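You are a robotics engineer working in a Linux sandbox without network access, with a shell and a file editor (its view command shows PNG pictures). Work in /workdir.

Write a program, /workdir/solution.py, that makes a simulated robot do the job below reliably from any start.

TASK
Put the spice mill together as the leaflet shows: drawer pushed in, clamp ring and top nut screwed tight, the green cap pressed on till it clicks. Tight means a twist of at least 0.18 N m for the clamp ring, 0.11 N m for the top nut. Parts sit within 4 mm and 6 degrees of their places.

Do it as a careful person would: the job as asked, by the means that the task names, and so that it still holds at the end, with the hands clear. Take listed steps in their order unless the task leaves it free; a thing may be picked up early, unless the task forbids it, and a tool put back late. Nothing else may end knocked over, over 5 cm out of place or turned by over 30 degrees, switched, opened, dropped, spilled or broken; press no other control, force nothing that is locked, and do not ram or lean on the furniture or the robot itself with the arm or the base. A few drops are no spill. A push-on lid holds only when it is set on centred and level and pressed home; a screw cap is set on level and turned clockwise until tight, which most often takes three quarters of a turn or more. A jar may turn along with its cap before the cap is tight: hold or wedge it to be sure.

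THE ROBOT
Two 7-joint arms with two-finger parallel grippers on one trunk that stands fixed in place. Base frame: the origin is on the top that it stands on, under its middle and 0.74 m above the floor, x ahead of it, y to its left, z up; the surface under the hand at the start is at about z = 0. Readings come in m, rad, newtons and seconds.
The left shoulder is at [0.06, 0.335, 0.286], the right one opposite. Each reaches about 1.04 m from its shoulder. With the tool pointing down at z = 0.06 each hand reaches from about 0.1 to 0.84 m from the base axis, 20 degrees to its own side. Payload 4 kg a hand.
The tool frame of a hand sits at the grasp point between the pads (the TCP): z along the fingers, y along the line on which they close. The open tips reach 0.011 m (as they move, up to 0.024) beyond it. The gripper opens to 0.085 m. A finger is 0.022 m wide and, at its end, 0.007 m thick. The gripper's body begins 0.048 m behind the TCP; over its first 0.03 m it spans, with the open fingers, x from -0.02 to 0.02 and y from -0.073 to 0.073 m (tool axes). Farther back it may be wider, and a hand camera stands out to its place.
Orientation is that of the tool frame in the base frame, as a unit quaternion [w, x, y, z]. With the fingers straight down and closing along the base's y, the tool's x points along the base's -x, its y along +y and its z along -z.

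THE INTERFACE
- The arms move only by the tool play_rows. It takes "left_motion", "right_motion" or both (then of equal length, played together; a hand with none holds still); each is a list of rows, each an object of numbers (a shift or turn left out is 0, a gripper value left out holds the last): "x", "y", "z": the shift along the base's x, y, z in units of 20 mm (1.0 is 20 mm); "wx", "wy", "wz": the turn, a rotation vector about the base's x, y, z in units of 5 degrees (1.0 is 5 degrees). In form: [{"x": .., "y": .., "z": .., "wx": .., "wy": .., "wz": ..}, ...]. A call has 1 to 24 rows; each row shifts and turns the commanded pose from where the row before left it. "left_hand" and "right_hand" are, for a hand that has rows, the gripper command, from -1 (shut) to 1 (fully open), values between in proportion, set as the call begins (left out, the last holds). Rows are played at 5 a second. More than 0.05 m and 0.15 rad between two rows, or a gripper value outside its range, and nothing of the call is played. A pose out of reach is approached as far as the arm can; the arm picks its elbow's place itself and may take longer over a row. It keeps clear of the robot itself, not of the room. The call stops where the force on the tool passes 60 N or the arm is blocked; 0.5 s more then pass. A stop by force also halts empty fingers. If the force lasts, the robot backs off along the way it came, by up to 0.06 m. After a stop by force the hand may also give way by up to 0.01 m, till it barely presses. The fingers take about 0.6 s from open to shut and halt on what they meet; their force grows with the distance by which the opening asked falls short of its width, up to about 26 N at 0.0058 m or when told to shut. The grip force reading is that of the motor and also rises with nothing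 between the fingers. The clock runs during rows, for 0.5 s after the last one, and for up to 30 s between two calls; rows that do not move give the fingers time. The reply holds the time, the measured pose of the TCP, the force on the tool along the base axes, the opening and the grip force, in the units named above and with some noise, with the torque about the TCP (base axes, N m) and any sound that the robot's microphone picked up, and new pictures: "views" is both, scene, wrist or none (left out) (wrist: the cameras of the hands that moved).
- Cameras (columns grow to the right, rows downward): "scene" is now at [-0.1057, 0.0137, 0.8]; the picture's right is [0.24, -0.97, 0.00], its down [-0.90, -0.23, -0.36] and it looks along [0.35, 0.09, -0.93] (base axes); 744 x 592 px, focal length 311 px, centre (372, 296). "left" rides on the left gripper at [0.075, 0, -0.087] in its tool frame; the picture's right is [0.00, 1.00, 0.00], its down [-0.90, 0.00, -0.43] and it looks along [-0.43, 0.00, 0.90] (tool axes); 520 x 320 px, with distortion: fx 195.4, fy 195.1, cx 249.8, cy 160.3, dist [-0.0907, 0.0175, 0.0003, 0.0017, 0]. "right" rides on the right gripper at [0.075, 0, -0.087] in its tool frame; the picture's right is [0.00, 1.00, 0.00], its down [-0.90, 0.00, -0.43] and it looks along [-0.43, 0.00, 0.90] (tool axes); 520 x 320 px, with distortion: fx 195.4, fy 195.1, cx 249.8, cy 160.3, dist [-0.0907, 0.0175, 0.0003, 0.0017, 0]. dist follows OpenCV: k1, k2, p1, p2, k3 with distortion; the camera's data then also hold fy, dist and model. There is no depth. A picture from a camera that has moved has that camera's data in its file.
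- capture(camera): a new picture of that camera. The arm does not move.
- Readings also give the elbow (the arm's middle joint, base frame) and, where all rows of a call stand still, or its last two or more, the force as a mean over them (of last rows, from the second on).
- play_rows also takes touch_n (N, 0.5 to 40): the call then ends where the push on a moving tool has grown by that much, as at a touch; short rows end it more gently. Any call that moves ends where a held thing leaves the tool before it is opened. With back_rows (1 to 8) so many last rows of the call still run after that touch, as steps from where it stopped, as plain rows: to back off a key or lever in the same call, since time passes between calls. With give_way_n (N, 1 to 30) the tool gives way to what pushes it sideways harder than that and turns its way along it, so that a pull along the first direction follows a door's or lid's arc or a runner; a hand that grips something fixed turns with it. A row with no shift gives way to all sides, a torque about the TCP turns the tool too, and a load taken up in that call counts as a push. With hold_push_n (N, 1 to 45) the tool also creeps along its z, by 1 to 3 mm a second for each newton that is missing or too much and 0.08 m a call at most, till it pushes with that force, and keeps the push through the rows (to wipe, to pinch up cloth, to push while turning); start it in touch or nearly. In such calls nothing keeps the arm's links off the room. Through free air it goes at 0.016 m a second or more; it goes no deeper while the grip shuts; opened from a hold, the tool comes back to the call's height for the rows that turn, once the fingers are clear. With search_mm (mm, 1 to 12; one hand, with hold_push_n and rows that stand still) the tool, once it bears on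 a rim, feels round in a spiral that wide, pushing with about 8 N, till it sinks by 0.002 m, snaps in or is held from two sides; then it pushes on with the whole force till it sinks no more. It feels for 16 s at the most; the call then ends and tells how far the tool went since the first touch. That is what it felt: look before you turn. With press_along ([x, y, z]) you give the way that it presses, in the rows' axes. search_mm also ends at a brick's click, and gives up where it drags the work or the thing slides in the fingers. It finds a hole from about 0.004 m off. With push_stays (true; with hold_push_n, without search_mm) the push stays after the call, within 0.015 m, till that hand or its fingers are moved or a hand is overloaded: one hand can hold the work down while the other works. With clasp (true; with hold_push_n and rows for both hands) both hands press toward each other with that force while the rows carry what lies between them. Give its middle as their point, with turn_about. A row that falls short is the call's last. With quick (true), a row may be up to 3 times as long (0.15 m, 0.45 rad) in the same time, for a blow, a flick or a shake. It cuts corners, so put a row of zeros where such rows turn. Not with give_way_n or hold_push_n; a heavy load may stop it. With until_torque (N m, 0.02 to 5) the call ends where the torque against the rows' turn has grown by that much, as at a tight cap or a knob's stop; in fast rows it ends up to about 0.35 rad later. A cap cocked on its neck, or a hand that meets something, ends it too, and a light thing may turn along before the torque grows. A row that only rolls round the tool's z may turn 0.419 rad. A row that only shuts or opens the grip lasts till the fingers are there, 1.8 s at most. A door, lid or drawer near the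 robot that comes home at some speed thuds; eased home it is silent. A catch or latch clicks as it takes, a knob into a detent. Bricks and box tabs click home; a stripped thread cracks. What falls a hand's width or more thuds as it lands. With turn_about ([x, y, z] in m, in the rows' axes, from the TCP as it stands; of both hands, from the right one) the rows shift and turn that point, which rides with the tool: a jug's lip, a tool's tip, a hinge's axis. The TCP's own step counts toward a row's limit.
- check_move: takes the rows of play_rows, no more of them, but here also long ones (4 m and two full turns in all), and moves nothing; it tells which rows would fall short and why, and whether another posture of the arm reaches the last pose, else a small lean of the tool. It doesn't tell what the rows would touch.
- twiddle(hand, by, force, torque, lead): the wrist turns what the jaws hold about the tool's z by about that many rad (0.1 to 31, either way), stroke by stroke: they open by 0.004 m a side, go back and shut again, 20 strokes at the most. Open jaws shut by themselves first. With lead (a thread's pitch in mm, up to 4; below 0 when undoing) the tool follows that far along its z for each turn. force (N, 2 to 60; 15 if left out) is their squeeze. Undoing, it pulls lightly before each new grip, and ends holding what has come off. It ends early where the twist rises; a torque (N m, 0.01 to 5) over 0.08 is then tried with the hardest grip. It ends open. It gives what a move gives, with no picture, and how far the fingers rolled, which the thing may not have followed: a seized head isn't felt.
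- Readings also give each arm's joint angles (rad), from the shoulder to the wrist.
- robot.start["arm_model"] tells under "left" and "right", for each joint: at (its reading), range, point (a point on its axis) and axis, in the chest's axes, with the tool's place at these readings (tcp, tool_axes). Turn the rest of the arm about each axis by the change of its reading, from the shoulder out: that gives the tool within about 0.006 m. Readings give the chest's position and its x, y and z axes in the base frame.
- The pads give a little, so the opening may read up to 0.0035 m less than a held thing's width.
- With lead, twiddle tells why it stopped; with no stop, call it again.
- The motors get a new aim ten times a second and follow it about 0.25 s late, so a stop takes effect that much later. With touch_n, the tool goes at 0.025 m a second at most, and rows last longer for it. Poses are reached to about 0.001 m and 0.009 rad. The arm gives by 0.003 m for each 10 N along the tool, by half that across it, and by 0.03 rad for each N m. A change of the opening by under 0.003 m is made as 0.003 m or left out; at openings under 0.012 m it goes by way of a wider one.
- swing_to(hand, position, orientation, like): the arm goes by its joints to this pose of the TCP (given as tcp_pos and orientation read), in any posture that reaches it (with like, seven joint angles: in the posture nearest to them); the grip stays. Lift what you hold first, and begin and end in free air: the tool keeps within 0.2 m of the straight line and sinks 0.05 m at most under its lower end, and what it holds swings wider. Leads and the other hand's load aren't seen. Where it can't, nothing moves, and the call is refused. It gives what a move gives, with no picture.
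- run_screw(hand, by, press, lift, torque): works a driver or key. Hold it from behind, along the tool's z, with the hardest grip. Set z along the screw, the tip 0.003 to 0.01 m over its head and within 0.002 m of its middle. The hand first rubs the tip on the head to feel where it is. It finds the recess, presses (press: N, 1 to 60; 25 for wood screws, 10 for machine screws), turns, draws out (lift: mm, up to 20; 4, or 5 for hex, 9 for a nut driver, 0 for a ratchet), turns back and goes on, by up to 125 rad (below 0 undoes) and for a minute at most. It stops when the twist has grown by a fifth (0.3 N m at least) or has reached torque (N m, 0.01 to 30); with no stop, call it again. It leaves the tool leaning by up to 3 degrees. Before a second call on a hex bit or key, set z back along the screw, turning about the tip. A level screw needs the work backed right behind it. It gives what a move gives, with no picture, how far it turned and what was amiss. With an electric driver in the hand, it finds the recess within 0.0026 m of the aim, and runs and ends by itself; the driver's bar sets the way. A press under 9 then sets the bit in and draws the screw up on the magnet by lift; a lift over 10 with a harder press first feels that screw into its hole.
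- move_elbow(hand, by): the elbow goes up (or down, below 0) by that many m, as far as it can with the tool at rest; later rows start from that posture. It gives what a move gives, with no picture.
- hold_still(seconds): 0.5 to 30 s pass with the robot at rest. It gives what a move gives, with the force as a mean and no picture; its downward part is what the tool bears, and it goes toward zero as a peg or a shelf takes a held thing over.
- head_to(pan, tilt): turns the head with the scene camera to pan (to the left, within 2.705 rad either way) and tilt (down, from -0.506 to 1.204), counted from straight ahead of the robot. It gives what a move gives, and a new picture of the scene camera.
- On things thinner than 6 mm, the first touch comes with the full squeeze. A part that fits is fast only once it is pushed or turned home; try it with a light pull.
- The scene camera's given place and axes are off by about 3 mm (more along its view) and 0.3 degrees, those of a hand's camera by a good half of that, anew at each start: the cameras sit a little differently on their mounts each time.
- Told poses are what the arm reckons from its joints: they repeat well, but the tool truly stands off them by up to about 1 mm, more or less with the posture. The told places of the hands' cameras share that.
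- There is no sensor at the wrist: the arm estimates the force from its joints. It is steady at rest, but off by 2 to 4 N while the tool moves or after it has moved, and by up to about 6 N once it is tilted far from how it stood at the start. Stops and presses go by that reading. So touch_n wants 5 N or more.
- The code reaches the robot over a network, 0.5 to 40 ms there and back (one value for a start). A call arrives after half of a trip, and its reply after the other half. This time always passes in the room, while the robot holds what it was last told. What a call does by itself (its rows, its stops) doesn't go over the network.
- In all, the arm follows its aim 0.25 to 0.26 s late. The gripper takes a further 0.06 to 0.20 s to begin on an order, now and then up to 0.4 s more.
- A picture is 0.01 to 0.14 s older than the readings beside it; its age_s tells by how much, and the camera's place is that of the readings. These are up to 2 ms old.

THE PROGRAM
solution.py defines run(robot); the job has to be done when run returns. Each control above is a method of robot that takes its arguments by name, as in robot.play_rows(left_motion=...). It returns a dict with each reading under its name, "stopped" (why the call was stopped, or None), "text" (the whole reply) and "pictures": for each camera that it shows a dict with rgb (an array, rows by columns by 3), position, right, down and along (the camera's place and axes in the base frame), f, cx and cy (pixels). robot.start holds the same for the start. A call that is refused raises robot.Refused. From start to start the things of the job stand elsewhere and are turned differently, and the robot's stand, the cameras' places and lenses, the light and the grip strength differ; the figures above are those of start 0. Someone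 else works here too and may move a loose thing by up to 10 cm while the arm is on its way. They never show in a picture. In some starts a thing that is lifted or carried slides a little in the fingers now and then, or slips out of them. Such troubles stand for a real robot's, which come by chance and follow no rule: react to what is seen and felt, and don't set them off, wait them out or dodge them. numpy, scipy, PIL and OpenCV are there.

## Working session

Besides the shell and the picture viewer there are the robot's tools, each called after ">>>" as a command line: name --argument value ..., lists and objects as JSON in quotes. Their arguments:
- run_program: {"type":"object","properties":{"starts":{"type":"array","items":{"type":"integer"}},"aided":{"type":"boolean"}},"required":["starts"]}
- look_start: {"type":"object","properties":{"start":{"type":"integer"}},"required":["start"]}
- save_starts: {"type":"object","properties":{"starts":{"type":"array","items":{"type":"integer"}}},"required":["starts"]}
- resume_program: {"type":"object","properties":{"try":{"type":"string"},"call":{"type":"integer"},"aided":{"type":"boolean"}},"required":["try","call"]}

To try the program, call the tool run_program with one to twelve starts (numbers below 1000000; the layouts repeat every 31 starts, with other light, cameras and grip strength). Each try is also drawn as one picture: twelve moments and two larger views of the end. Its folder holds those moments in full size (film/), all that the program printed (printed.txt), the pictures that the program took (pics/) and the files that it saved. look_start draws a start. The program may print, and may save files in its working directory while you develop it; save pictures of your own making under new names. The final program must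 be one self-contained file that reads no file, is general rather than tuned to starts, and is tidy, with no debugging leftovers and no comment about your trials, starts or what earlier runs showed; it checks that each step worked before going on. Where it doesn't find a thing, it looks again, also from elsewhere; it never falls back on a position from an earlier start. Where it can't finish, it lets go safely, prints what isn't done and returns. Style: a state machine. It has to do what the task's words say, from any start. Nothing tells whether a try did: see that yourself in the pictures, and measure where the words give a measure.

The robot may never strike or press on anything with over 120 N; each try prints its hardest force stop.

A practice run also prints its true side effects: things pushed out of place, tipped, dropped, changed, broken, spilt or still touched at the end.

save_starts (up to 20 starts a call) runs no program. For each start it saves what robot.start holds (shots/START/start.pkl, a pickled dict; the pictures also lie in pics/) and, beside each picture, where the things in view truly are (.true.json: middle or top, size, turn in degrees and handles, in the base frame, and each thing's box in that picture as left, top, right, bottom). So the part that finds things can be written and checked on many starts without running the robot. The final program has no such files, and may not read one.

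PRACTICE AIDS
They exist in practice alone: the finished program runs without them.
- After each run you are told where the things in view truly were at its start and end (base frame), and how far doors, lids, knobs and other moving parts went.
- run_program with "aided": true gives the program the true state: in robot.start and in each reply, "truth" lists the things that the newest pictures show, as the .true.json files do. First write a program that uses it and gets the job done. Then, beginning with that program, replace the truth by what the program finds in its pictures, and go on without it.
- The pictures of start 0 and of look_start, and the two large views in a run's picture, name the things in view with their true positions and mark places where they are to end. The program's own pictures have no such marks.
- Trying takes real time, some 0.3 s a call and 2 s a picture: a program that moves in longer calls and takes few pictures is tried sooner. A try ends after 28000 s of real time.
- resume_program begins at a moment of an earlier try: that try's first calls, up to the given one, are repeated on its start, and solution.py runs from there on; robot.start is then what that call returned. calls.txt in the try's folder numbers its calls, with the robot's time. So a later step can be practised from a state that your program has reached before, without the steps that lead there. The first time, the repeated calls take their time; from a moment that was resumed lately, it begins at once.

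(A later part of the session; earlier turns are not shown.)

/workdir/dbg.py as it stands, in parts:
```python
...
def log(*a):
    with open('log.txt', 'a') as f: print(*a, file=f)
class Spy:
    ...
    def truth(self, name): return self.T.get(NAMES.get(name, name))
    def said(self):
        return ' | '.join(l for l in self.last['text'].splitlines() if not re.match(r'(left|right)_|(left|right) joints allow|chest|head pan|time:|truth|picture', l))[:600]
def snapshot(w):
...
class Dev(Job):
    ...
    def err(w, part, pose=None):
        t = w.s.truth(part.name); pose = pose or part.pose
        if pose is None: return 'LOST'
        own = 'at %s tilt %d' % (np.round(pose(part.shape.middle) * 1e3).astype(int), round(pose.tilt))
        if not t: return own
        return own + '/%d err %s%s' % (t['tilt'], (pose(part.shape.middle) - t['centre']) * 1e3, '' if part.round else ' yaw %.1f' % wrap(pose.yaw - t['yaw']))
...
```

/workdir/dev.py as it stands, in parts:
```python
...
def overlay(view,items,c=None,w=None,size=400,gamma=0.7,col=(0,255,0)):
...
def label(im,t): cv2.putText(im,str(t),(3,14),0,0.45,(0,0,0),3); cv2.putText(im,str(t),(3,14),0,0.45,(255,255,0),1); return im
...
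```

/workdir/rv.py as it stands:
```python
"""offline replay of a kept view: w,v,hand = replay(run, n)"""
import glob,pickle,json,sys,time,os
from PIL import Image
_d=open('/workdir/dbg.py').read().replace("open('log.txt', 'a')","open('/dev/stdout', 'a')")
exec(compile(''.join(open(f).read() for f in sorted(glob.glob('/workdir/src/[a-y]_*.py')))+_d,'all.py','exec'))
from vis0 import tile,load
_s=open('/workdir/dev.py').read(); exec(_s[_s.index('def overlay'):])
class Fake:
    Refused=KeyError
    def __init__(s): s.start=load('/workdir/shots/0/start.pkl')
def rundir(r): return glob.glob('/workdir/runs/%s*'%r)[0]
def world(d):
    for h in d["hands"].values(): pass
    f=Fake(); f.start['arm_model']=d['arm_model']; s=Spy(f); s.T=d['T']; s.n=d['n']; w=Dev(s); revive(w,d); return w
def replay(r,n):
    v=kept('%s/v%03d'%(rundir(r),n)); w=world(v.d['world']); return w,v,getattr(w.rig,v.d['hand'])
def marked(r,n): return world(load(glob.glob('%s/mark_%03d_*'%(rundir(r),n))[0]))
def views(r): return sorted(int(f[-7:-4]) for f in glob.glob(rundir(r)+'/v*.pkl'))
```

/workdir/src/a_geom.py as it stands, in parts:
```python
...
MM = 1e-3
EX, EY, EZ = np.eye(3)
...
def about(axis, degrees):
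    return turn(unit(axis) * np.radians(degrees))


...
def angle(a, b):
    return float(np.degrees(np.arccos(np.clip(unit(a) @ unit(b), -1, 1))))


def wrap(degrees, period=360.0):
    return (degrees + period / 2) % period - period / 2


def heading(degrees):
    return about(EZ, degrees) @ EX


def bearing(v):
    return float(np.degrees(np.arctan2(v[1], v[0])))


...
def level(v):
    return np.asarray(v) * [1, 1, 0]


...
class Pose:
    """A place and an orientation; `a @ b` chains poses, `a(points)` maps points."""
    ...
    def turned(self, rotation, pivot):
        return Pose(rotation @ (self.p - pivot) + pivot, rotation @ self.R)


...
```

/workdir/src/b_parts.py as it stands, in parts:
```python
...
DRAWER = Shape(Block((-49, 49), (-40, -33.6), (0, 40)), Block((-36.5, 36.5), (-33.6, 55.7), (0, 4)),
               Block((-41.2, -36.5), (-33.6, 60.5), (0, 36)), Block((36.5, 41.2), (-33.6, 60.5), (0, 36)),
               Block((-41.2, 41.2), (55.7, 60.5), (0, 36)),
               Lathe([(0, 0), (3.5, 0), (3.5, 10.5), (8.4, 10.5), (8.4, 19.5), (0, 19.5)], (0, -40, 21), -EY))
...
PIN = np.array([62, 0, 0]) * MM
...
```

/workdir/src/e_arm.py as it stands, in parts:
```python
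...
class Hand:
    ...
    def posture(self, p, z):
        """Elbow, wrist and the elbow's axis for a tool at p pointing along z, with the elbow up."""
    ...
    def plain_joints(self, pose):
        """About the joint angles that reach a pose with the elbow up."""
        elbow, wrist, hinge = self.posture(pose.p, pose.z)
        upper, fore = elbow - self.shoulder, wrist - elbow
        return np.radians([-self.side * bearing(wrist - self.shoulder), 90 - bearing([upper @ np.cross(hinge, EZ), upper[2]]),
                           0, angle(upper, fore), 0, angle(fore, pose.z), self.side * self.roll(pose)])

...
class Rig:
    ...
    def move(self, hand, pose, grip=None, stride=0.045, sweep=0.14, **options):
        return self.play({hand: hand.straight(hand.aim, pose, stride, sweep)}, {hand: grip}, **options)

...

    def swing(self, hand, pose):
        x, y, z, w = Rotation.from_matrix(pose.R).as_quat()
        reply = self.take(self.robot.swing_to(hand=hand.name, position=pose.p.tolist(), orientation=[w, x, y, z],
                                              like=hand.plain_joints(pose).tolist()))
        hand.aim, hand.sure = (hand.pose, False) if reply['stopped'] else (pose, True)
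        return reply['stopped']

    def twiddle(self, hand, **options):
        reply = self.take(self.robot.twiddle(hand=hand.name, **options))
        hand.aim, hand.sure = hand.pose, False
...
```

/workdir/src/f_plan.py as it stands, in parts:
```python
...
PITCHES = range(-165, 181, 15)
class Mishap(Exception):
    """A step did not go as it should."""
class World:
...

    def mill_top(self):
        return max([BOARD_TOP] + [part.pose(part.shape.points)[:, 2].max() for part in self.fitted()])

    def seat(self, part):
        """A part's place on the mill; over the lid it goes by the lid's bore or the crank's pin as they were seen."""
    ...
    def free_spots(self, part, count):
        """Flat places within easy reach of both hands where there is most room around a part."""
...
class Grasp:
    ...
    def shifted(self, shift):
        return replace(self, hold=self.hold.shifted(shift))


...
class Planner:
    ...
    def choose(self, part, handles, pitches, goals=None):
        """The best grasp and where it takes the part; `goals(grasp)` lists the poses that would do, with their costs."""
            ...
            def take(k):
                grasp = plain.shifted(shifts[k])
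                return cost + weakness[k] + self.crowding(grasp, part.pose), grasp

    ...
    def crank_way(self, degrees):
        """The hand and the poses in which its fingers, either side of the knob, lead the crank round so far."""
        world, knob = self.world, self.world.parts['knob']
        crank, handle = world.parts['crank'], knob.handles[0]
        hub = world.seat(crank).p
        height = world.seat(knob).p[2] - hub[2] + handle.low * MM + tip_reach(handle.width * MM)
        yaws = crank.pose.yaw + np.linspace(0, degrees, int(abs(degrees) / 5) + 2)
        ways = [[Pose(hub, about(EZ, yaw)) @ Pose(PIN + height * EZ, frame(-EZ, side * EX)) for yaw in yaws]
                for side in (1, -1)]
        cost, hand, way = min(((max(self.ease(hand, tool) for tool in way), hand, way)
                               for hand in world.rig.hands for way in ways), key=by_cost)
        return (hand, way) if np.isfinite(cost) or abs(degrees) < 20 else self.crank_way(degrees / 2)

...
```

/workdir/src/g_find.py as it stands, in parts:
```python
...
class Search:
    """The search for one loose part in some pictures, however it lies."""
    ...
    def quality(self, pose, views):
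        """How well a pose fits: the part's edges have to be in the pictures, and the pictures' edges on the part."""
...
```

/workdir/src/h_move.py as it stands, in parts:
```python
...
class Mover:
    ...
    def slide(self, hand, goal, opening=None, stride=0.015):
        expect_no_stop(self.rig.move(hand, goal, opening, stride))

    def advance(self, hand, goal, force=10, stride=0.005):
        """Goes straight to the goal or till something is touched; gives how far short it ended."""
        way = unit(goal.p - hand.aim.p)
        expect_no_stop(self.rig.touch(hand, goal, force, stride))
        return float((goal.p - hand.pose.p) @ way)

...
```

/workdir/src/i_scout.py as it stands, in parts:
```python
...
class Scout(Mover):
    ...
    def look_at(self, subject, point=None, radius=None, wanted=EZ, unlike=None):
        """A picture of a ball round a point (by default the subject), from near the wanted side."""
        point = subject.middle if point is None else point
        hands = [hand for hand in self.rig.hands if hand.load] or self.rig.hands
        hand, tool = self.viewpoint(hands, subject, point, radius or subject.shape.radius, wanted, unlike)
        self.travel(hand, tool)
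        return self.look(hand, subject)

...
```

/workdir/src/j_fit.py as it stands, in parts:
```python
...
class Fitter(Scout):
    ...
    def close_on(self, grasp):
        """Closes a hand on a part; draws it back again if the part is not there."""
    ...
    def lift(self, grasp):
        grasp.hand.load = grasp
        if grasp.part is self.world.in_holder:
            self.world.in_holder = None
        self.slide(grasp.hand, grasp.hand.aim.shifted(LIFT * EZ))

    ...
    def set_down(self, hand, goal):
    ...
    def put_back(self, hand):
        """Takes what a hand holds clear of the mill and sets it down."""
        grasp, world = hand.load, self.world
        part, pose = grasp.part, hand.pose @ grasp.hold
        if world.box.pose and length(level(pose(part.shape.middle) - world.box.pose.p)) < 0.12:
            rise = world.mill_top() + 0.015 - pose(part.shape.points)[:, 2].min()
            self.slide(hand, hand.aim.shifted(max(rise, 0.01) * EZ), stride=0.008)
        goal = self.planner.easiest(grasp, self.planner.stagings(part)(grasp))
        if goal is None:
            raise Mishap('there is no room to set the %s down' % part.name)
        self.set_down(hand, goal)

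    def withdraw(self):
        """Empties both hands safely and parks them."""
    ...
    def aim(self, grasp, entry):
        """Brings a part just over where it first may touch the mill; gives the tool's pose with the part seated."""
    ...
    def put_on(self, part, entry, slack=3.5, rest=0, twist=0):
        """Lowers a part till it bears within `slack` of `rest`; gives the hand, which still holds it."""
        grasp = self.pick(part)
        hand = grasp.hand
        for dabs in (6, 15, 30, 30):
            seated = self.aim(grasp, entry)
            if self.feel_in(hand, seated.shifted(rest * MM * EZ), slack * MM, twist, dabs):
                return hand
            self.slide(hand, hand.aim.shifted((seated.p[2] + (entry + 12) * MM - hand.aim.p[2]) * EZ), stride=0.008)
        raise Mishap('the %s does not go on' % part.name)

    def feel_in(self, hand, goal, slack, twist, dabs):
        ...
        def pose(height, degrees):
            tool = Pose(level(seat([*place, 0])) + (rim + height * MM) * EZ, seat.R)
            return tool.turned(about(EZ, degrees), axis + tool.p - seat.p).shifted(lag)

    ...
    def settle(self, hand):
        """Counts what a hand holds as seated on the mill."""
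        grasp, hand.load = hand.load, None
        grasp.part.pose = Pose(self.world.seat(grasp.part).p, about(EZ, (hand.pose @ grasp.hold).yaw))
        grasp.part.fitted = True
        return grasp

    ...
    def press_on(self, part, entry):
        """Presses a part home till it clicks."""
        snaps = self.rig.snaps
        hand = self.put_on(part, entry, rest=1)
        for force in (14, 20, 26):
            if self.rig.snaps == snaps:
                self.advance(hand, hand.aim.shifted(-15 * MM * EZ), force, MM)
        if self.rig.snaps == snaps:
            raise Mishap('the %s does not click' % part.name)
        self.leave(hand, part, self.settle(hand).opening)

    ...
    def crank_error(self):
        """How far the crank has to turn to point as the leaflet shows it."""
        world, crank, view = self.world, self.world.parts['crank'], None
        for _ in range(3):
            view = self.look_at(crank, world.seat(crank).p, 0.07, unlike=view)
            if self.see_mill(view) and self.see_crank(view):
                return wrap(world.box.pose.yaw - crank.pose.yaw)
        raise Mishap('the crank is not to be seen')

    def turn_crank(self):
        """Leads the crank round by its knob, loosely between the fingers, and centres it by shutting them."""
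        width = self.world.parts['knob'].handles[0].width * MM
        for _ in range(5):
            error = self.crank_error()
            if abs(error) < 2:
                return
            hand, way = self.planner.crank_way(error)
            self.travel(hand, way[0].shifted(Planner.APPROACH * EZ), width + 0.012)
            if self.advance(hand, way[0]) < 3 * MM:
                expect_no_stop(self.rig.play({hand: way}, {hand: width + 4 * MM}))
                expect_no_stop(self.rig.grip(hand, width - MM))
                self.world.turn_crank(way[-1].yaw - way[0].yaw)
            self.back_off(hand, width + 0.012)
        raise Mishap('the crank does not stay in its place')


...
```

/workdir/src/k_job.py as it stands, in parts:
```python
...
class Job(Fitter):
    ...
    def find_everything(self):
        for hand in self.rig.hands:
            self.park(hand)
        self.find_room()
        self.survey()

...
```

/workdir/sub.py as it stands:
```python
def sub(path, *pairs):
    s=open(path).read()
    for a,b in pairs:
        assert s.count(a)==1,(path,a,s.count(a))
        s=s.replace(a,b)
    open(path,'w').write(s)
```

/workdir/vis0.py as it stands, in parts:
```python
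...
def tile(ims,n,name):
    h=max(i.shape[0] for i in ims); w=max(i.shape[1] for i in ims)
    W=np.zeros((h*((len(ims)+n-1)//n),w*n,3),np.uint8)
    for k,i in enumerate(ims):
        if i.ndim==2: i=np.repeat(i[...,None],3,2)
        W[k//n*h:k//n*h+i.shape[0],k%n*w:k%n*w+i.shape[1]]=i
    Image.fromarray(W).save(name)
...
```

View /workdir/pics/a.png

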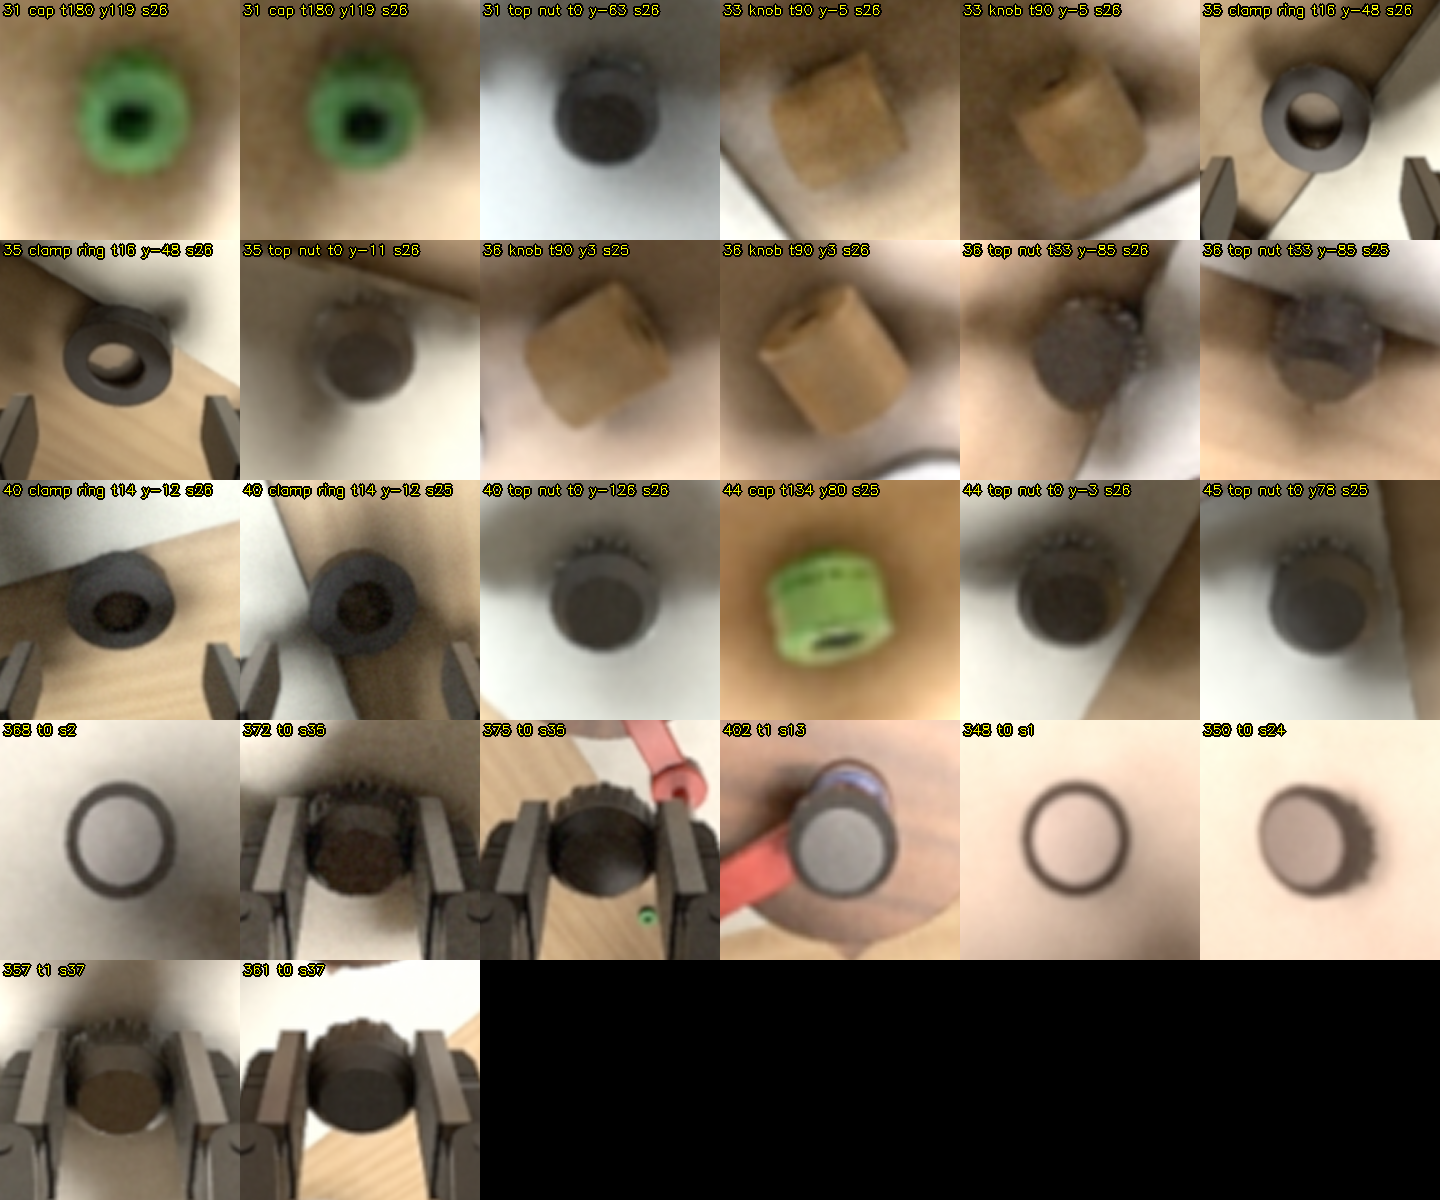

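```bash
cd /workdir && cat > t3.py <<'E'
from rv import *
R='033_start62'; V=views(R); print([v for v in V if 60<v<90])
ims=[]
for n in [v for v in V if 66<v<85 and v!=78]:
    w,v,h=replay(R,n); t=w.s.truth('drawer'); c=np.array(t['centre']); Rz=about(EZ,t['yaw']); pose=Pose(c-Rz@DRAWER.middle,Rz)
    S=Search(w.world,w.world.parts['drawer'],[v]); good=S.settle(pose,S.views); bad=S.settle(good.turned(about(EZ,180),good(np.array([0,.0104,0]))),S.views)
    print(n,'true',S.quality(good,S.views),'flipped',S.quality(bad,S.views), 'prior',w.err(w.world.parts['drawer']))
    im=overlay(v,[],c=c,w=0.2,size=400); label(im,'%d s%.0f'%(n,angle(v.camera.p-c,EZ))); ims.append(im)
    ims.append(overlay(S.views[0],[(DRAWER,good)],c=c,w=0.2,size=400))
tile(ims,4,'pics/a.png')
E
python3 t3.py; sed -n 1,14p runs/033_start62/log.txt
```

```text
[62, 65, 70, 73, 78, 82, 84, 88]
70 true 0.24188380339730434 flipped 0.27433671238769397 prior at [386 407  32] tilt 0/0 err [-0.3 -0.4 -0. ] yaw -0.3
73 true 0.2312107097120557 flipped 0.18464853144702412 prior at [365 411  32] tilt 0/0 err [-21.1   3.7  -0. ] yaw 179.0
82 true 0.24214529400228957 flipped 0.16648498700367445 prior at [365 411  32] tilt 0/0 err [-22.1   3.6  -0. ] yaw 179.9
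84 true 0.2169899813311243 flipped 0.16602932645548518 prior at [386 406  32] tilt 0/0 err [-1.4 -1.   0. ] yaw -0.3
STATE SURVEY call 0 t 0.0 real 0
     box at [163  52  50] tilt 5/6 err [1.2 0.6 1. ] yaw 89.7
     drawer at [386 407  32] tilt 0/0 err [-0.3 -0.4 -0. ] yaw -0.3
     burr ring at [271 289  23] tilt 0/0 err [ 0.6 -0.6 -0. ]
     clamp ring at [339  35  20] tilt 0/0 err [-1.5 -0.7 -0. ]
     spindle at [391 220  77] tilt 0/0 err [ 0.9 -0.2 -0.5]
     hopper at [493 -67  29] tilt 18/18 err [-1.5 -0.5 -2.1]
     lid at [ 363 -298   24] tilt 0/0 err [-2.2 -0.1 -0.1]
     thrust washer at [373 275  16] tilt 0/0 err [-0.5 -1.1 -0. ]
     crank at [ 166 -216   23] tilt 0/0 err [-1.3 -0.1 -0.3] yaw -0.4
     lock collar at [322 276  16] tilt 0/0 err [ 0.4 -1.5 -0. ]
     top nut at [ 292 -131   20] tilt 0/0 err [-1.2 -0.  -0.5]
     knob at [ 275 -343   25] tilt 0/0 err [-1.7  0.1 -0. ]
     cap at [ 166 -113    6] tilt 180/180 err [-0.6  0.2 -0.5]
```

View /workdir/pics/a.png

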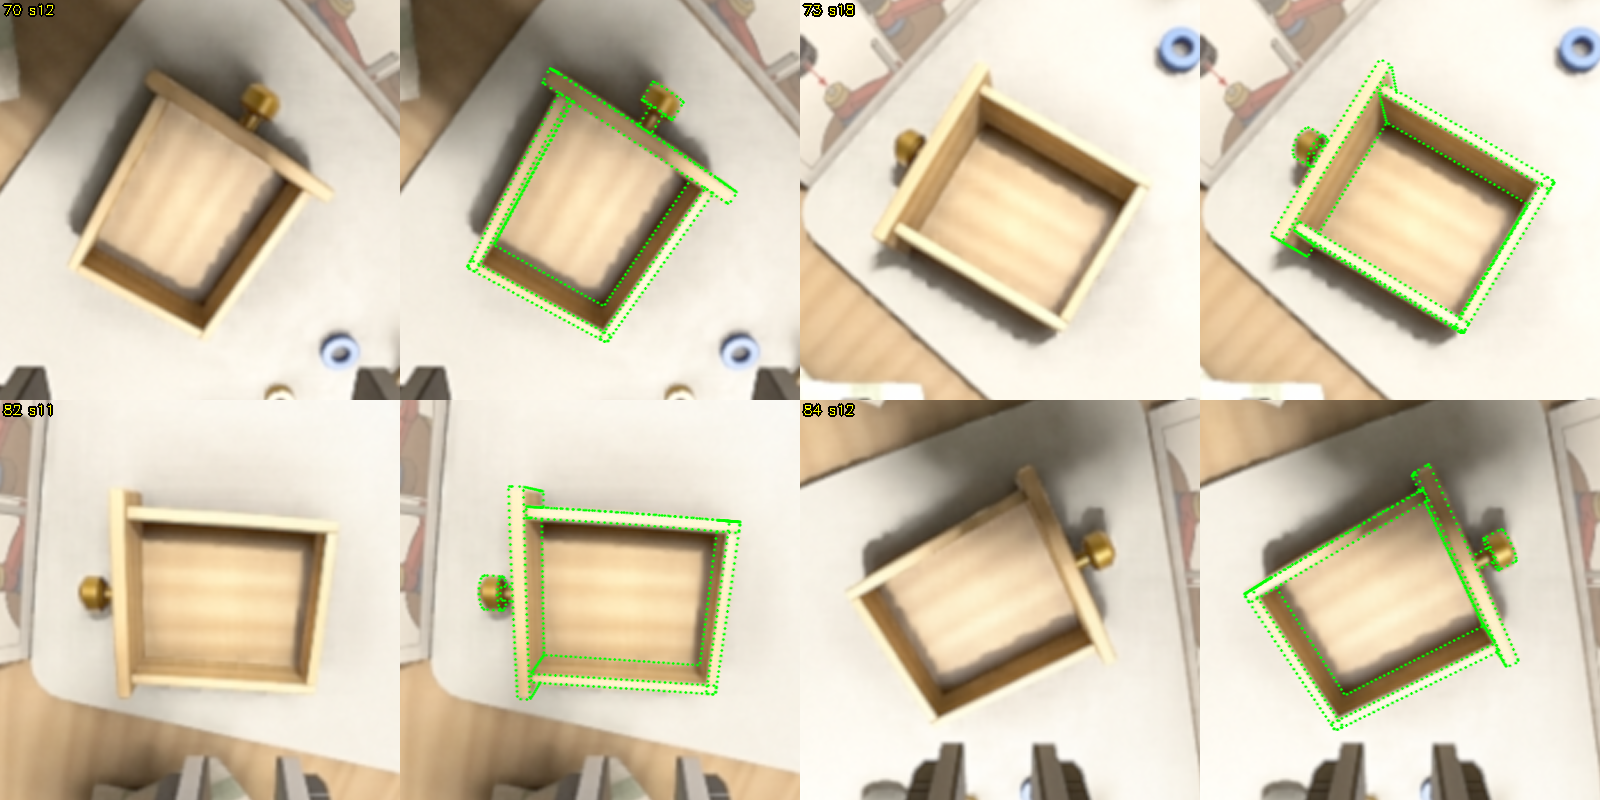

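```bash
cd /workdir && python3 - <<'E'
from sub import sub
sub('src/e_arm.py',
('''    def swing(self, hand, pose):
        x, y, z, w = Rotation.from_matrix(pose.R).as_quat()
        reply = self.take(self.robot.swing_to(hand=hand.name, position=pose.p.tolist(), orientation=[w, x, y, z],
                                              like=hand.plain_joints(pose).tolist()))
''','''    def swing(self, hand, pose):
        """Brings the arm to a nearby pose with its elbow up; where its joints find no way, it keeps its posture."""
        x, y, z, w = Rotation.from_matrix(pose.R).as_quat()
        try:
            reply = self.take(self.robot.swing_to(hand=hand.name, position=pose.p.tolist(), orientation=[w, x, y, z],
                                                  like=hand.plain_joints(pose).tolist()))
        except self.robot.Refused:
            return self.move(hand, pose)
'''))
sub('src/j_fit.py',
('''        part, pose = grasp.part, hand.pose @ grasp.hold
''','''        part, pose = grasp.part, hand.aim @ grasp.hold
'''),
("for dabs in (6, 15, 30, 30):","for dabs in (6, 15, 30):"),
('''        raise Mishap('the %s does not go on' % part.name)
''','''        part.misses += 1
        raise Mishap('the %s does not go on' % part.name)
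'''),
('''        for force in (14, 20, 26):
            if self.rig.snaps == snaps:
                self.advance(hand, hand.aim.shifted(-15 * MM * EZ), force, MM)
        if self.rig.snaps == snaps:
            raise Mishap''','''        for force in (14, 6, 6):
            if self.rig.snaps == snaps and hand.force[2] < 24:
                self.advance(hand, hand.aim.shifted(-(force + 1) * MM * EZ), force, MM)
        self.slide(hand, hand.aim.shifted((hand.pose.p[2] - hand.aim.p[2]) * EZ), stride=0.005)
        if self.rig.snaps == snaps:
            part.misses += 1
            raise Mishap'''),
("return wrap(world.box.pose.yaw - crank.pose.yaw)","return wrap(world.box.pose.yaw - world.crank_bearing())"),
("if abs(error) < 2:","if abs(error) < 1.7:"))
sub('src/f_plan.py',
('''    def mill_top(self):''','''    def crank_bearing(self):
        """Which way the crank's pin lies from the mill's axis."""
        return bearing(self.parts['crank'].pose(PIN) - self.seat(self.parts['crank']).p)

    def mill_top(self):'''),
("yaws = crank.pose.yaw + np.linspace","yaws = world.crank_bearing() + np.linspace"))
sub('dbg.py',("|time:|truth|picture'","|time:|truth|picture|stops so far'"))
E
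grep -E "^4(3[5-9]|40) " runs/033_start70/joints.txt | cut -c1-130;  grep -E "^89[3-8] " runs/033_start62/joints.txt | cut -c1-130
cat > ex8.py <<'E'
def run(robot):
    w=Dev(Spy(robot)); W=w.world; P=w.planner; w.find_everything()
    def shots(p,n=3):
        for k in range(n+1):
            try:
                t=w.s.truth(p.name); v=w.look_at(p,np.array(t['centre']),wanted=EZ+0.6*bool(k)*heading(40+120*k))
                log('SHOT',p.name,v.n,w.s.truth(p.name)['tilt'],np.round(p.pose.z,2).tolist())
            except Mishap: pass
        t=w.s.truth(p.name); p.pose=p.pose.shifted(level(np.array(t['centre'])-p.middle))
    def flip(p,tilt):
        spots=W.free_spots(p,5); shape=p.shape
        def goals(g):
            o=[]
            R=about(g.hold.R[1],-tilt*np.sign(g.pitch)); lean=angle(R@g.hold.R[2],-EZ); foot=level(R@shape.middle)+EZ*(shape.points@R[2]).min()
            if not g.pitch or lean>68: return o
            return [(lean/60+0.1*k,Pose(s,about(EZ,y))@Pose(-foot,R)) for k,s in enumerate(spots) for y in range(0,360,30)]
        g,goal=P.choose(p,p.handles,PITCHES,goals)
        if g and w.close_on(g):
            w.lift(g); w.set_down(g.hand,goal); shots(p)
        else: log('no flip',p.name,tilt,g)
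    odd=[p for p in W.parts.values() if p.shape.radius<0.035 and w.s.truth(p.name)['tilt']>5]
    for p in odd: shots(p)
    names=[p.name for p in odd]
    plan=[('cap',90),('cap',135),('lock collar',90)] if 'knob' in names and w.s.truth('top nut')['tilt']>60 else [('top nut',90),('top nut',165)] if 'burr ring' in names else [('thrust washer',90),('clamp ring',90)] if 'cap' in names else [('cap',90),('cap',165)]
    for n,t in plan:
        try: flip(W.parts[n],t)
        except Mishap: w.withdraw()
E
./mk dev "$(cat ex8.py)"
```

```text
435 1226.0 2647 play l 1 [365.5 -30.3 247.2] [44 26 -9 85  4 70 97] [-1.4  0.4  0.9] 0.0159 
436 1229.3 2655 play l 12 [366.4 -31.1 234. ] [44 26 -9 86  4 68 97] [-0.6  0.9  0.9] 0.0159 stopped in row 12 (left hand): the fo
437 1232.5 2669 play l 16 [367.9 -32.8 231.4] [43 27 -9 87  4 67 97] [-1.9  1.1  1.2] 0.0159 heard: snap | stopped in row 14 (left
438 1233.4 2673 play l 1 [368.4 -33.4 232.7] [43 27 -9 87  4 67 97] [-1.   0.2  1.5] 0.03 
439 1234.5 2676 play l 3 [367.8 -32.9 262.1] [ 43  25 -10  83   4  72  97] [ 0.1 -1.8 -1.9] 0.03 
440 1235.4 2677 play l 2 [398.7 -14.8 312. ] [ 39  24  -9  75   4  81 102] [-2.9  0.  -0.7] 0.03 
893 2023.6 5407 play r 1 [208.6 148.1 249. ] [ 83  29  17  80  -9  73 -96] [ 0.8 -2.6 -1.3] 0.0156 stops so far: 1, the hardest at
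894 2026.5 5420 play r 12 [208.4 148.7 234. ] [ 83  30  17  82  -9  70 -95] [ 0.8 -1.4  1.6] 0.0156 stops so far: 1, the hardest a
895 2029.8 5443 play r 16 [205.8 149.4 231.8] [ 83  29  17  82  -9  69 -95] [ 1.1 -1.9 -1.1] 0.0156 heard: snap | stops so far: 1,
896 2030.7 5447 play r 1 [205.7 149.4 231.6] [ 83  29  17  82  -9  69 -95] [ 0.3 -1.6 -2.2] 0.0296 stops so far: 1, the hardest at
897 2031.8 5449 play r 3 [206.  149.3 262. ] [ 83  28  17  79  -8  74 -96] [-0.4 -2.5 -1.1] 0.0296 stops so far: 1, the hardest at
898 2032.7 5451 play r 2 [174.6 167.8 311.6] [  87   28   17   69   -8   83 -101] [ 0.6 -2.1 -2.6] 0.0296 stops so far: 1, the har
```

>>> run_program --starts '[64,75,74,67]' --aided true

```text
start 64: the program ran to its end; ended at 95 s after 43 calls; force stops 0; side effects: none; picture: runs/034_start64/film.png
truly, at the start (base frame, m): spice mill box middle [0.278, 0.064, 0.053], turned 92.0 degrees; mill drawer middle [0.314, 0.461, 0.032], turned -17.0 degrees; burr ring middle [0.22, 0.34, 0.023], turned -90.0 degrees; mill spindle middle [0.34, 0.27, 0.078], turned -90.0 degrees; mill hopper middle [0.45, -0.11, 0.03], turned 51.0 degrees; hopper lid middle [0.315, -0.248, 0.024], turned -90.0 degrees; thrust washer middle [0.388, 0.129, 0.016], turned -49.0 degrees; mill crank middle [0.215, -0.122, 0.035], turned 28.0 degrees; lock collar middle [0.292, 0.355, 0.016], turned 44.0 degrees; crank knob middle [0.208, -0.331, 0.013], turned -5.0 degrees; clamp ring middle [0.16, 0.086, 0.02], turned -159.0 degrees; top nut middle [0.139, -0.272, 0.014], turned 89.0 degrees; knob cap middle [0.1, -0.105, 0.007], turned 36.0 degrees; spice mill leaflet middle [0.53, 0.31, 0.133], turned -90.0 degrees; white work board middle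 [0.29, 0.12, 0.012], turned -90.0 degrees
truly, at the end (base frame, m): spice mill box middle [0.278, 0.064, 0.053], turned 92.0 degrees; mill drawer middle [0.314, 0.461, 0.032], turned -17.0 degrees; burr ring middle [0.22, 0.34, 0.023], turned -90.0 degrees; mill spindle middle [0.34, 0.27, 0.078], turned -90.0 degrees; mill hopper middle [0.45, -0.11, 0.03], turned 51.0 degrees; hopper lid middle [0.315, -0.248, 0.024], turned -90.0 degrees; thrust washer middle [0.388, 0.129, 0.016], turned -49.0 degrees; mill crank middle [0.215, -0.122, 0.035], turned 28.0 degrees; lock collar middle [0.292, 0.355, 0.016], turned 44.0 degrees; crank knob middle [0.208, -0.331, 0.013], turned -5.0 degrees; clamp ring middle [0.16, 0.086, 0.02], turned -159.0 degrees; top nut middle [0.139, -0.272, 0.014], turned 89.0 degrees; knob cap middle [0.1, -0.105, 0.007], turned 36.0 degrees; yellow t-shirt middle [0.26, -0.448, 0.031], its own corners (two of the hem, then the upper outer ends) [[0.265, -0.526, 0.001], [0.257, -0.454, 0.001], [0.359, -0.398, 0.001], [0.184, -0.502, 0.001]], the middle of its top edge [0.283, -0.363, 0.005], 21% lying open; checked towel middle [0.274, 0.671, 0.024], its own corners [[0.172, 0.757, 0.005], [0.249, 0.677, 0.001], [0.392, 0.679, 0.001], [0.308, 0.562, 0.002]], 16% lying open

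start 75: the program ran to its end; ended at 189 s after 83 calls; force stops 0; side effects: none; picture: runs/034_start75/film.png
truly, at the start (base frame, m): spice mill box middle [0.191, 0.119, 0.052], turned 66.0 degrees; mill drawer middle [0.341, 0.484, 0.032], turned -114.0 degrees; burr ring middle [0.189, 0.405, 0.018], turned 65.0 degrees; mill spindle middle [0.39, 0.32, 0.078], turned -90.0 degrees; mill hopper middle [0.505, -0.055, 0.03], turned 174.0 degrees; hopper lid middle [0.351, 0.051, 0.024], turned -6.0 degrees; thrust washer middle [0.383, 0.389, 0.016], turned 79.0 degrees; mill crank middle [0.201, -0.12, 0.035], turned -2.0 degrees; lock collar middle [0.321, 0.375, 0.016], turned -179.0 degrees; crank knob middle [0.288, -0.133, 0.025], turned 177.0 degrees; clamp ring middle [0.321, 0.311, 0.02], turned 127.0 degrees; top nut middle [0.294, -0.228, 0.021], turned -3.0 degrees; knob cap middle [0.163, -0.216, 0.008], turned 80.0 degrees; spice mill leaflet middle [0.58, 0.36, 0.133], turned -90.0 degrees; white work board middle [0.34, 0.17, 0.012], turned -90.0 degrees
truly, at the end (base frame, m): spice mill box middle [0.19, 0.119, 0.052], turned 66.0 degrees; mill drawer middle [0.341, 0.484, 0.032], turned -114.0 degrees; burr ring middle [0.189, 0.405, 0.018], turned 65.0 degrees; mill spindle middle [0.39, 0.32, 0.078], turned -90.0 degrees; mill hopper middle [0.505, -0.055, 0.03], turned 174.0 degrees; hopper lid middle [0.351, 0.051, 0.024], turned -6.0 degrees; thrust washer middle [0.383, 0.389, 0.016], turned 79.0 degrees; mill crank middle [0.201, -0.12, 0.035], turned -2.0 degrees; lock collar middle [0.321, 0.375, 0.016], turned -179.0 degrees; crank knob middle [0.288, -0.133, 0.025], turned 177.0 degrees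; clamp ring middle [0.321, 0.311, 0.02], turned 127.0 degrees; top nut middle [0.381, -0.114, 0.021], turned -27.0 degrees; knob cap middle [0.163, -0.216, 0.008], turned 80.0 degrees; yellow t-shirt middle [0.31, -0.397, 0.032], its own corners (two of the hem, then the upper outer ends) [[0.315, -0.476, 0.001], [0.306, -0.404, 0.001], [0.409, -0.348, 0.001], [0.234, -0.452, 0.001]], the middle of its top edge [0.333, -0.313, 0.005], 20% lying open; checked towel middle [0.325, 0.72, 0.024], its own corners [[0.222, 0.807, 0.005], [0.299, 0.727, 0.001], [0.443, 0.728, 0.001], [0.359, 0.612, 0.002]], 16% lying open; white work board middle [0.34, 0.17, 0.012], turned -90.0 degrees

start 74: the program ran to its end; ended at 149 s after 62 calls; force stops 0; side effects: none; picture: runs/034_start74/film.png
truly, at the start (base frame, m): spice mill box middle [0.169, -0.046, 0.053], turned -2.0 degrees; mill drawer middle [0.312, 0.378, 0.032], turned -118.0 degrees; burr ring middle [0.153, 0.246, 0.023], turned 126.0 degrees; mill spindle middle [0.34, 0.17, 0.078], turned -90.0 degrees; mill hopper middle [0.37, -0.195, 0.035], turned -74.0 degrees; hopper lid middle [0.327, -0.369, 0.024], turned -162.0 degrees; thrust washer middle [0.339, 0.015, 0.016], turned 69.0 degrees; mill crank middle [0.205, -0.399, 0.035], turned 89.0 degrees; lock collar middle [0.207, 0.237, 0.016], turned 149.0 degrees; crank knob middle [0.255, -0.259, 0.025], turned 149.0 degrees; clamp ring middle [0.284, 0.083, 0.02], turned 118.0 degrees; top nut middle [0.16, -0.412, 0.015], turned 29.0 degrees; knob cap middle [0.141, -0.207, 0.008], turned -90.0 degrees; spice mill leaflet middle [0.53, 0.21, 0.133], turned -90.0 degrees; white work board middle [0.29, 0.02, 0.012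], turned -90.0 degrees; yellow t-shirt middle [0.26, -0.547, 0.032], its own corners (two of the hem, then the upper outer ends) [[0.265, -0.626, 0.001], [0.256, -0.554, 0.001], [0.359, -0.498, 0.001], [0.184, -0.602, 0.001]], the middle of its top edge [0.283, -0.463, 0.005], 20% lying open
truly, at the end (base frame, m): spice mill box middle [0.169, -0.046, 0.053], turned -2.0 degrees; mill drawer middle [0.312, 0.378, 0.032], turned -118.0 degrees; burr ring middle [0.153, 0.246, 0.023], turned 126.0 degrees; mill spindle middle [0.34, 0.17, 0.078], turned -90.0 degrees; mill hopper middle [0.37, -0.195, 0.035], turned -74.0 degrees; hopper lid middle [0.327, -0.369, 0.024], turned -162.0 degrees; thrust washer middle [0.339, 0.015, 0.016], turned 69.0 degrees; mill crank middle [0.205, -0.399, 0.035], turned 89.0 degrees; lock collar middle [0.207, 0.237, 0.016], turned 149.0 degrees; crank knob middle [0.255, -0.259, 0.025], turned 149.0 degrees; clamp ring middle [0.316, -0.084, 0.039], turned -15.0 degrees; top nut middle [0.16, -0.412, 0.015], turned 29.0 degrees; knob cap middle [0.141, -0.207, 0.008], turned -90.0 degrees; white work board middle [0.29, 0.02, 0.012], turned -90.0 degrees; checked towel middle [0.275, 0.57, 0.024], its own corners [[0.172, 0.657, 0.005], [0.249, 0.577, 0.001], [0.393, 0.578, 0.001], [0.309, 0.462, 0.002]], 16% lying open; spice mill leaflet middle [0.53, 0.21, 0.133], turned -90.0 degrees

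start 67: the program ran to its end; ended at 108 s after 45 calls; force stops 0; side effects: none; picture: runs/034_start67/film.png
truly, at the start (base frame, m): spice mill box middle [0.328, 0.116, 0.053], turned -99.0 degrees; mill drawer middle [0.315, 0.52, 0.032], turned -73.0 degrees; burr ring middle [0.234, 0.381, 0.023], turned -67.0 degrees; mill spindle middle [0.39, 0.32, 0.078], turned -90.0 degrees; mill hopper middle [0.5, -0.017, 0.03], turned 114.0 degrees; hopper lid middle [0.365, -0.198, 0.024], turned -90.0 degrees; thrust washer middle [0.381, 0.393, 0.016], turned 149.0 degrees; mill crank middle [0.242, -0.133, 0.035], turned 94.0 degrees; lock collar middle [0.34, 0.39, 0.016], turned -90.0 degrees; crank knob middle [0.218, -0.286, 0.013], turned 3.0 degrees; clamp ring middle [0.308, 0.328, 0.02], turned 88.0 degrees; top nut middle [0.188, -0.069, 0.015], turned -85.0 degrees; knob cap middle [0.181, -0.171, 0.007], turned 110.0 degrees; spice mill leaflet middle [0.58, 0.36, 0.133], turned -90.0 degrees; white work board middle [0.34, 0.17, 0.012], turned -90.0 degrees
truly, at the end (base frame, m): spice mill box middle [0.328, 0.116, 0.053], turned -99.0 degrees; mill drawer middle [0.315, 0.52, 0.032], turned -73.0 degrees; burr ring middle [0.234, 0.381, 0.023], turned -67.0 degrees; mill spindle middle [0.39, 0.32, 0.078], turned -90.0 degrees; mill hopper middle [0.5, -0.017, 0.03], turned 114.0 degrees; hopper lid middle [0.365, -0.198, 0.024], turned -90.0 degrees; thrust washer middle [0.381, 0.393, 0.016], turned 149.0 degrees; mill crank middle [0.242, -0.133, 0.035], turned 94.0 degrees; lock collar middle [0.34, 0.39, 0.016], turned -90.0 degrees; crank knob middle [0.218, -0.286, 0.013], turned 3.0 degrees; clamp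 ring middle [0.308, 0.328, 0.02], turned 88.0 degrees; top nut middle [0.188, -0.069, 0.015], turned -85.0 degrees; knob cap middle [0.181, -0.171, 0.007], turned 110.0 degrees; yellow t-shirt middle [0.31, -0.397, 0.032], its own corners (two of the hem, then the upper outer ends) [[0.315, -0.476, 0.001], [0.306, -0.404, 0.001], [0.409, -0.348, 0.001], [0.234, -0.452, 0.001]], the middle of its top edge [0.333, -0.313, 0.005], 20% lying open; checked towel middle [0.325, 0.72, 0.024], its own corners [[0.222, 0.807, 0.005], [0.299, 0.727, 0.001], [0.443, 0.728, 0.001], [0.359, 0.612, 0.002]], 16% lying open; white work board middle [0.34, 0.17, 0.012], turned -90.0 degrees
```

```bash
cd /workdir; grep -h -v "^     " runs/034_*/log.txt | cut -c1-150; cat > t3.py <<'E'
from rv import *
ims=[]
for d in sorted(glob.glob('runs/034_*')):
  for l in open(d+'/log.txt'):
    m=re.match(r'SHOT (\D+) (\d+) (\d+)',l)
    if not m: continue
    w,v,h=replay(d[5:],int(m[2])); t=w.s.truth(m[1]); c=np.array(t['centre'])
    im=overlay(v,[],c=c,w=max(t['size'])*2.2,size=200); label(im,'%s #%s t%d s%.0f'%(d[-2:],m[2],t['tilt'],angle(v.camera.p-c,EZ))); ims.append(im)
print(len(ims)); tile(ims,8,'pics/a.png')
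E
python3 t3.py
```

```text
SHOT top nut 29 90 [-0.0, 0.0, 1.0]
SHOT top nut 31 90 [-0.0, 0.0, 1.0]
SHOT top nut 33 90 [-0.0, 0.0, 1.0]
SHOT top nut 35 90 [-0.0, 0.0, 1.0]
SHOT knob 37 90 [-0.07, -1.0, 0.0]
SHOT knob 39 90 [-0.07, -1.0, 0.0]
SHOT knob 41 90 [-0.07, -1.0, 0.0]
SHOT knob 43 90 [-0.07, -1.0, 0.0]
no flip cap 90 None
no flip cap 135 None
no flip lock collar 90 None
SHOT top nut 30 33 [-0.0, 0.0, 1.0]
SHOT top nut 32 33 [-0.0, 0.0, 1.0]
SHOT top nut 34 33 [-0.0, 0.0, 1.0]
SHOT top nut 36 33 [-0.0, 0.0, 1.0]
SHOT knob 38 90 [0.08, -1.0, 0.0]
SHOT knob 40 90 [0.08, -1.0, 0.0]
SHOT knob 43 90 [0.08, -1.0, 0.0]
SHOT knob 45 90 [0.08, -1.0, 0.0]
no flip cap 90 None
no flip cap 165 None
SHOT top nut 29 33 [-0.31, -0.95, 0.0]
SHOT top nut 31 33 [-0.31, -0.95, 0.0]
SHOT top nut 33 33 [-0.31, -0.95, 0.0]
SHOT top nut 35 33 [-0.31, -0.95, 0.0]
SHOT cap 37 90 [0.0, -0.0, 1.0]
SHOT cap 40 90 [0.0, -0.0, 1.0]
SHOT cap 42 90 [0.0, -0.0, 1.0]
SHOT cap 44 90 [0.0, -0.0, 1.0]
no flip thrust washer 90 None
  #48 t126 close_on clamp ring right pitch 60 open 68 now 53.6 True
  #53 t137 set_down clamp ring [311. -83.  39.] tilt 89
SHOT clamp ring 56 90 [0.26, 0.97, 0.0]
SHOT clamp ring 58 90 [0.26, 0.97, 0.0]
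SHOT clamp ring 60 90 [0.26, 0.97, 0.0]
SHOT clamp ring 62 90 [0.26, 0.97, 0.0]
SHOT burr ring 29 29 [-0.61, 0.06, 0.79]
SHOT burr ring 31 29 [-0.61, 0.06, 0.79]
SHOT burr ring 33 29 [-0.61, 0.06, 0.79]
SHOT burr ring 35 29 [-0.61, 0.06, 0.79]
SHOT cap 38 134 [-0.0, 0.0, 1.0]
SHOT cap 40 134 [-0.0, 0.0, 1.0]
SHOT cap 42 134 [-0.0, 0.0, 1.0]
SHOT cap 44 134 [-0.0, 0.0, 1.0]
  #50 t131 close_on top nut right pitch -45 open 42 now 28.1 True
  #56 t142 set_down top nut [ 381. -111.   26.] tilt 89
SHOT top nut 58 90 [-0.0, -1.0, 0.0]
SHOT top nut 60 90 [-0.0, -1.0, 0.0]
SHOT top nut 62 90 [-0.0, -1.0, 0.0]
SHOT top nut 64 90 [-0.0, -1.0, 0.0]
  #67 t163 close_on top nut right pitch -120 open 42 now 28.1 True
  #73 t174 set_down top nut [ 381. -111.   23.] tilt 164
SHOT top nut 76 180 [-0.0, -0.26, -0.97]
SHOT top nut 78 180 [-0.0, -0.26, -0.97]
SHOT top nut 81 180 [-0.0, -0.26, -0.97]
SHOT top nut 83 180 [-0.0, -0.26, -0.97]
44
```

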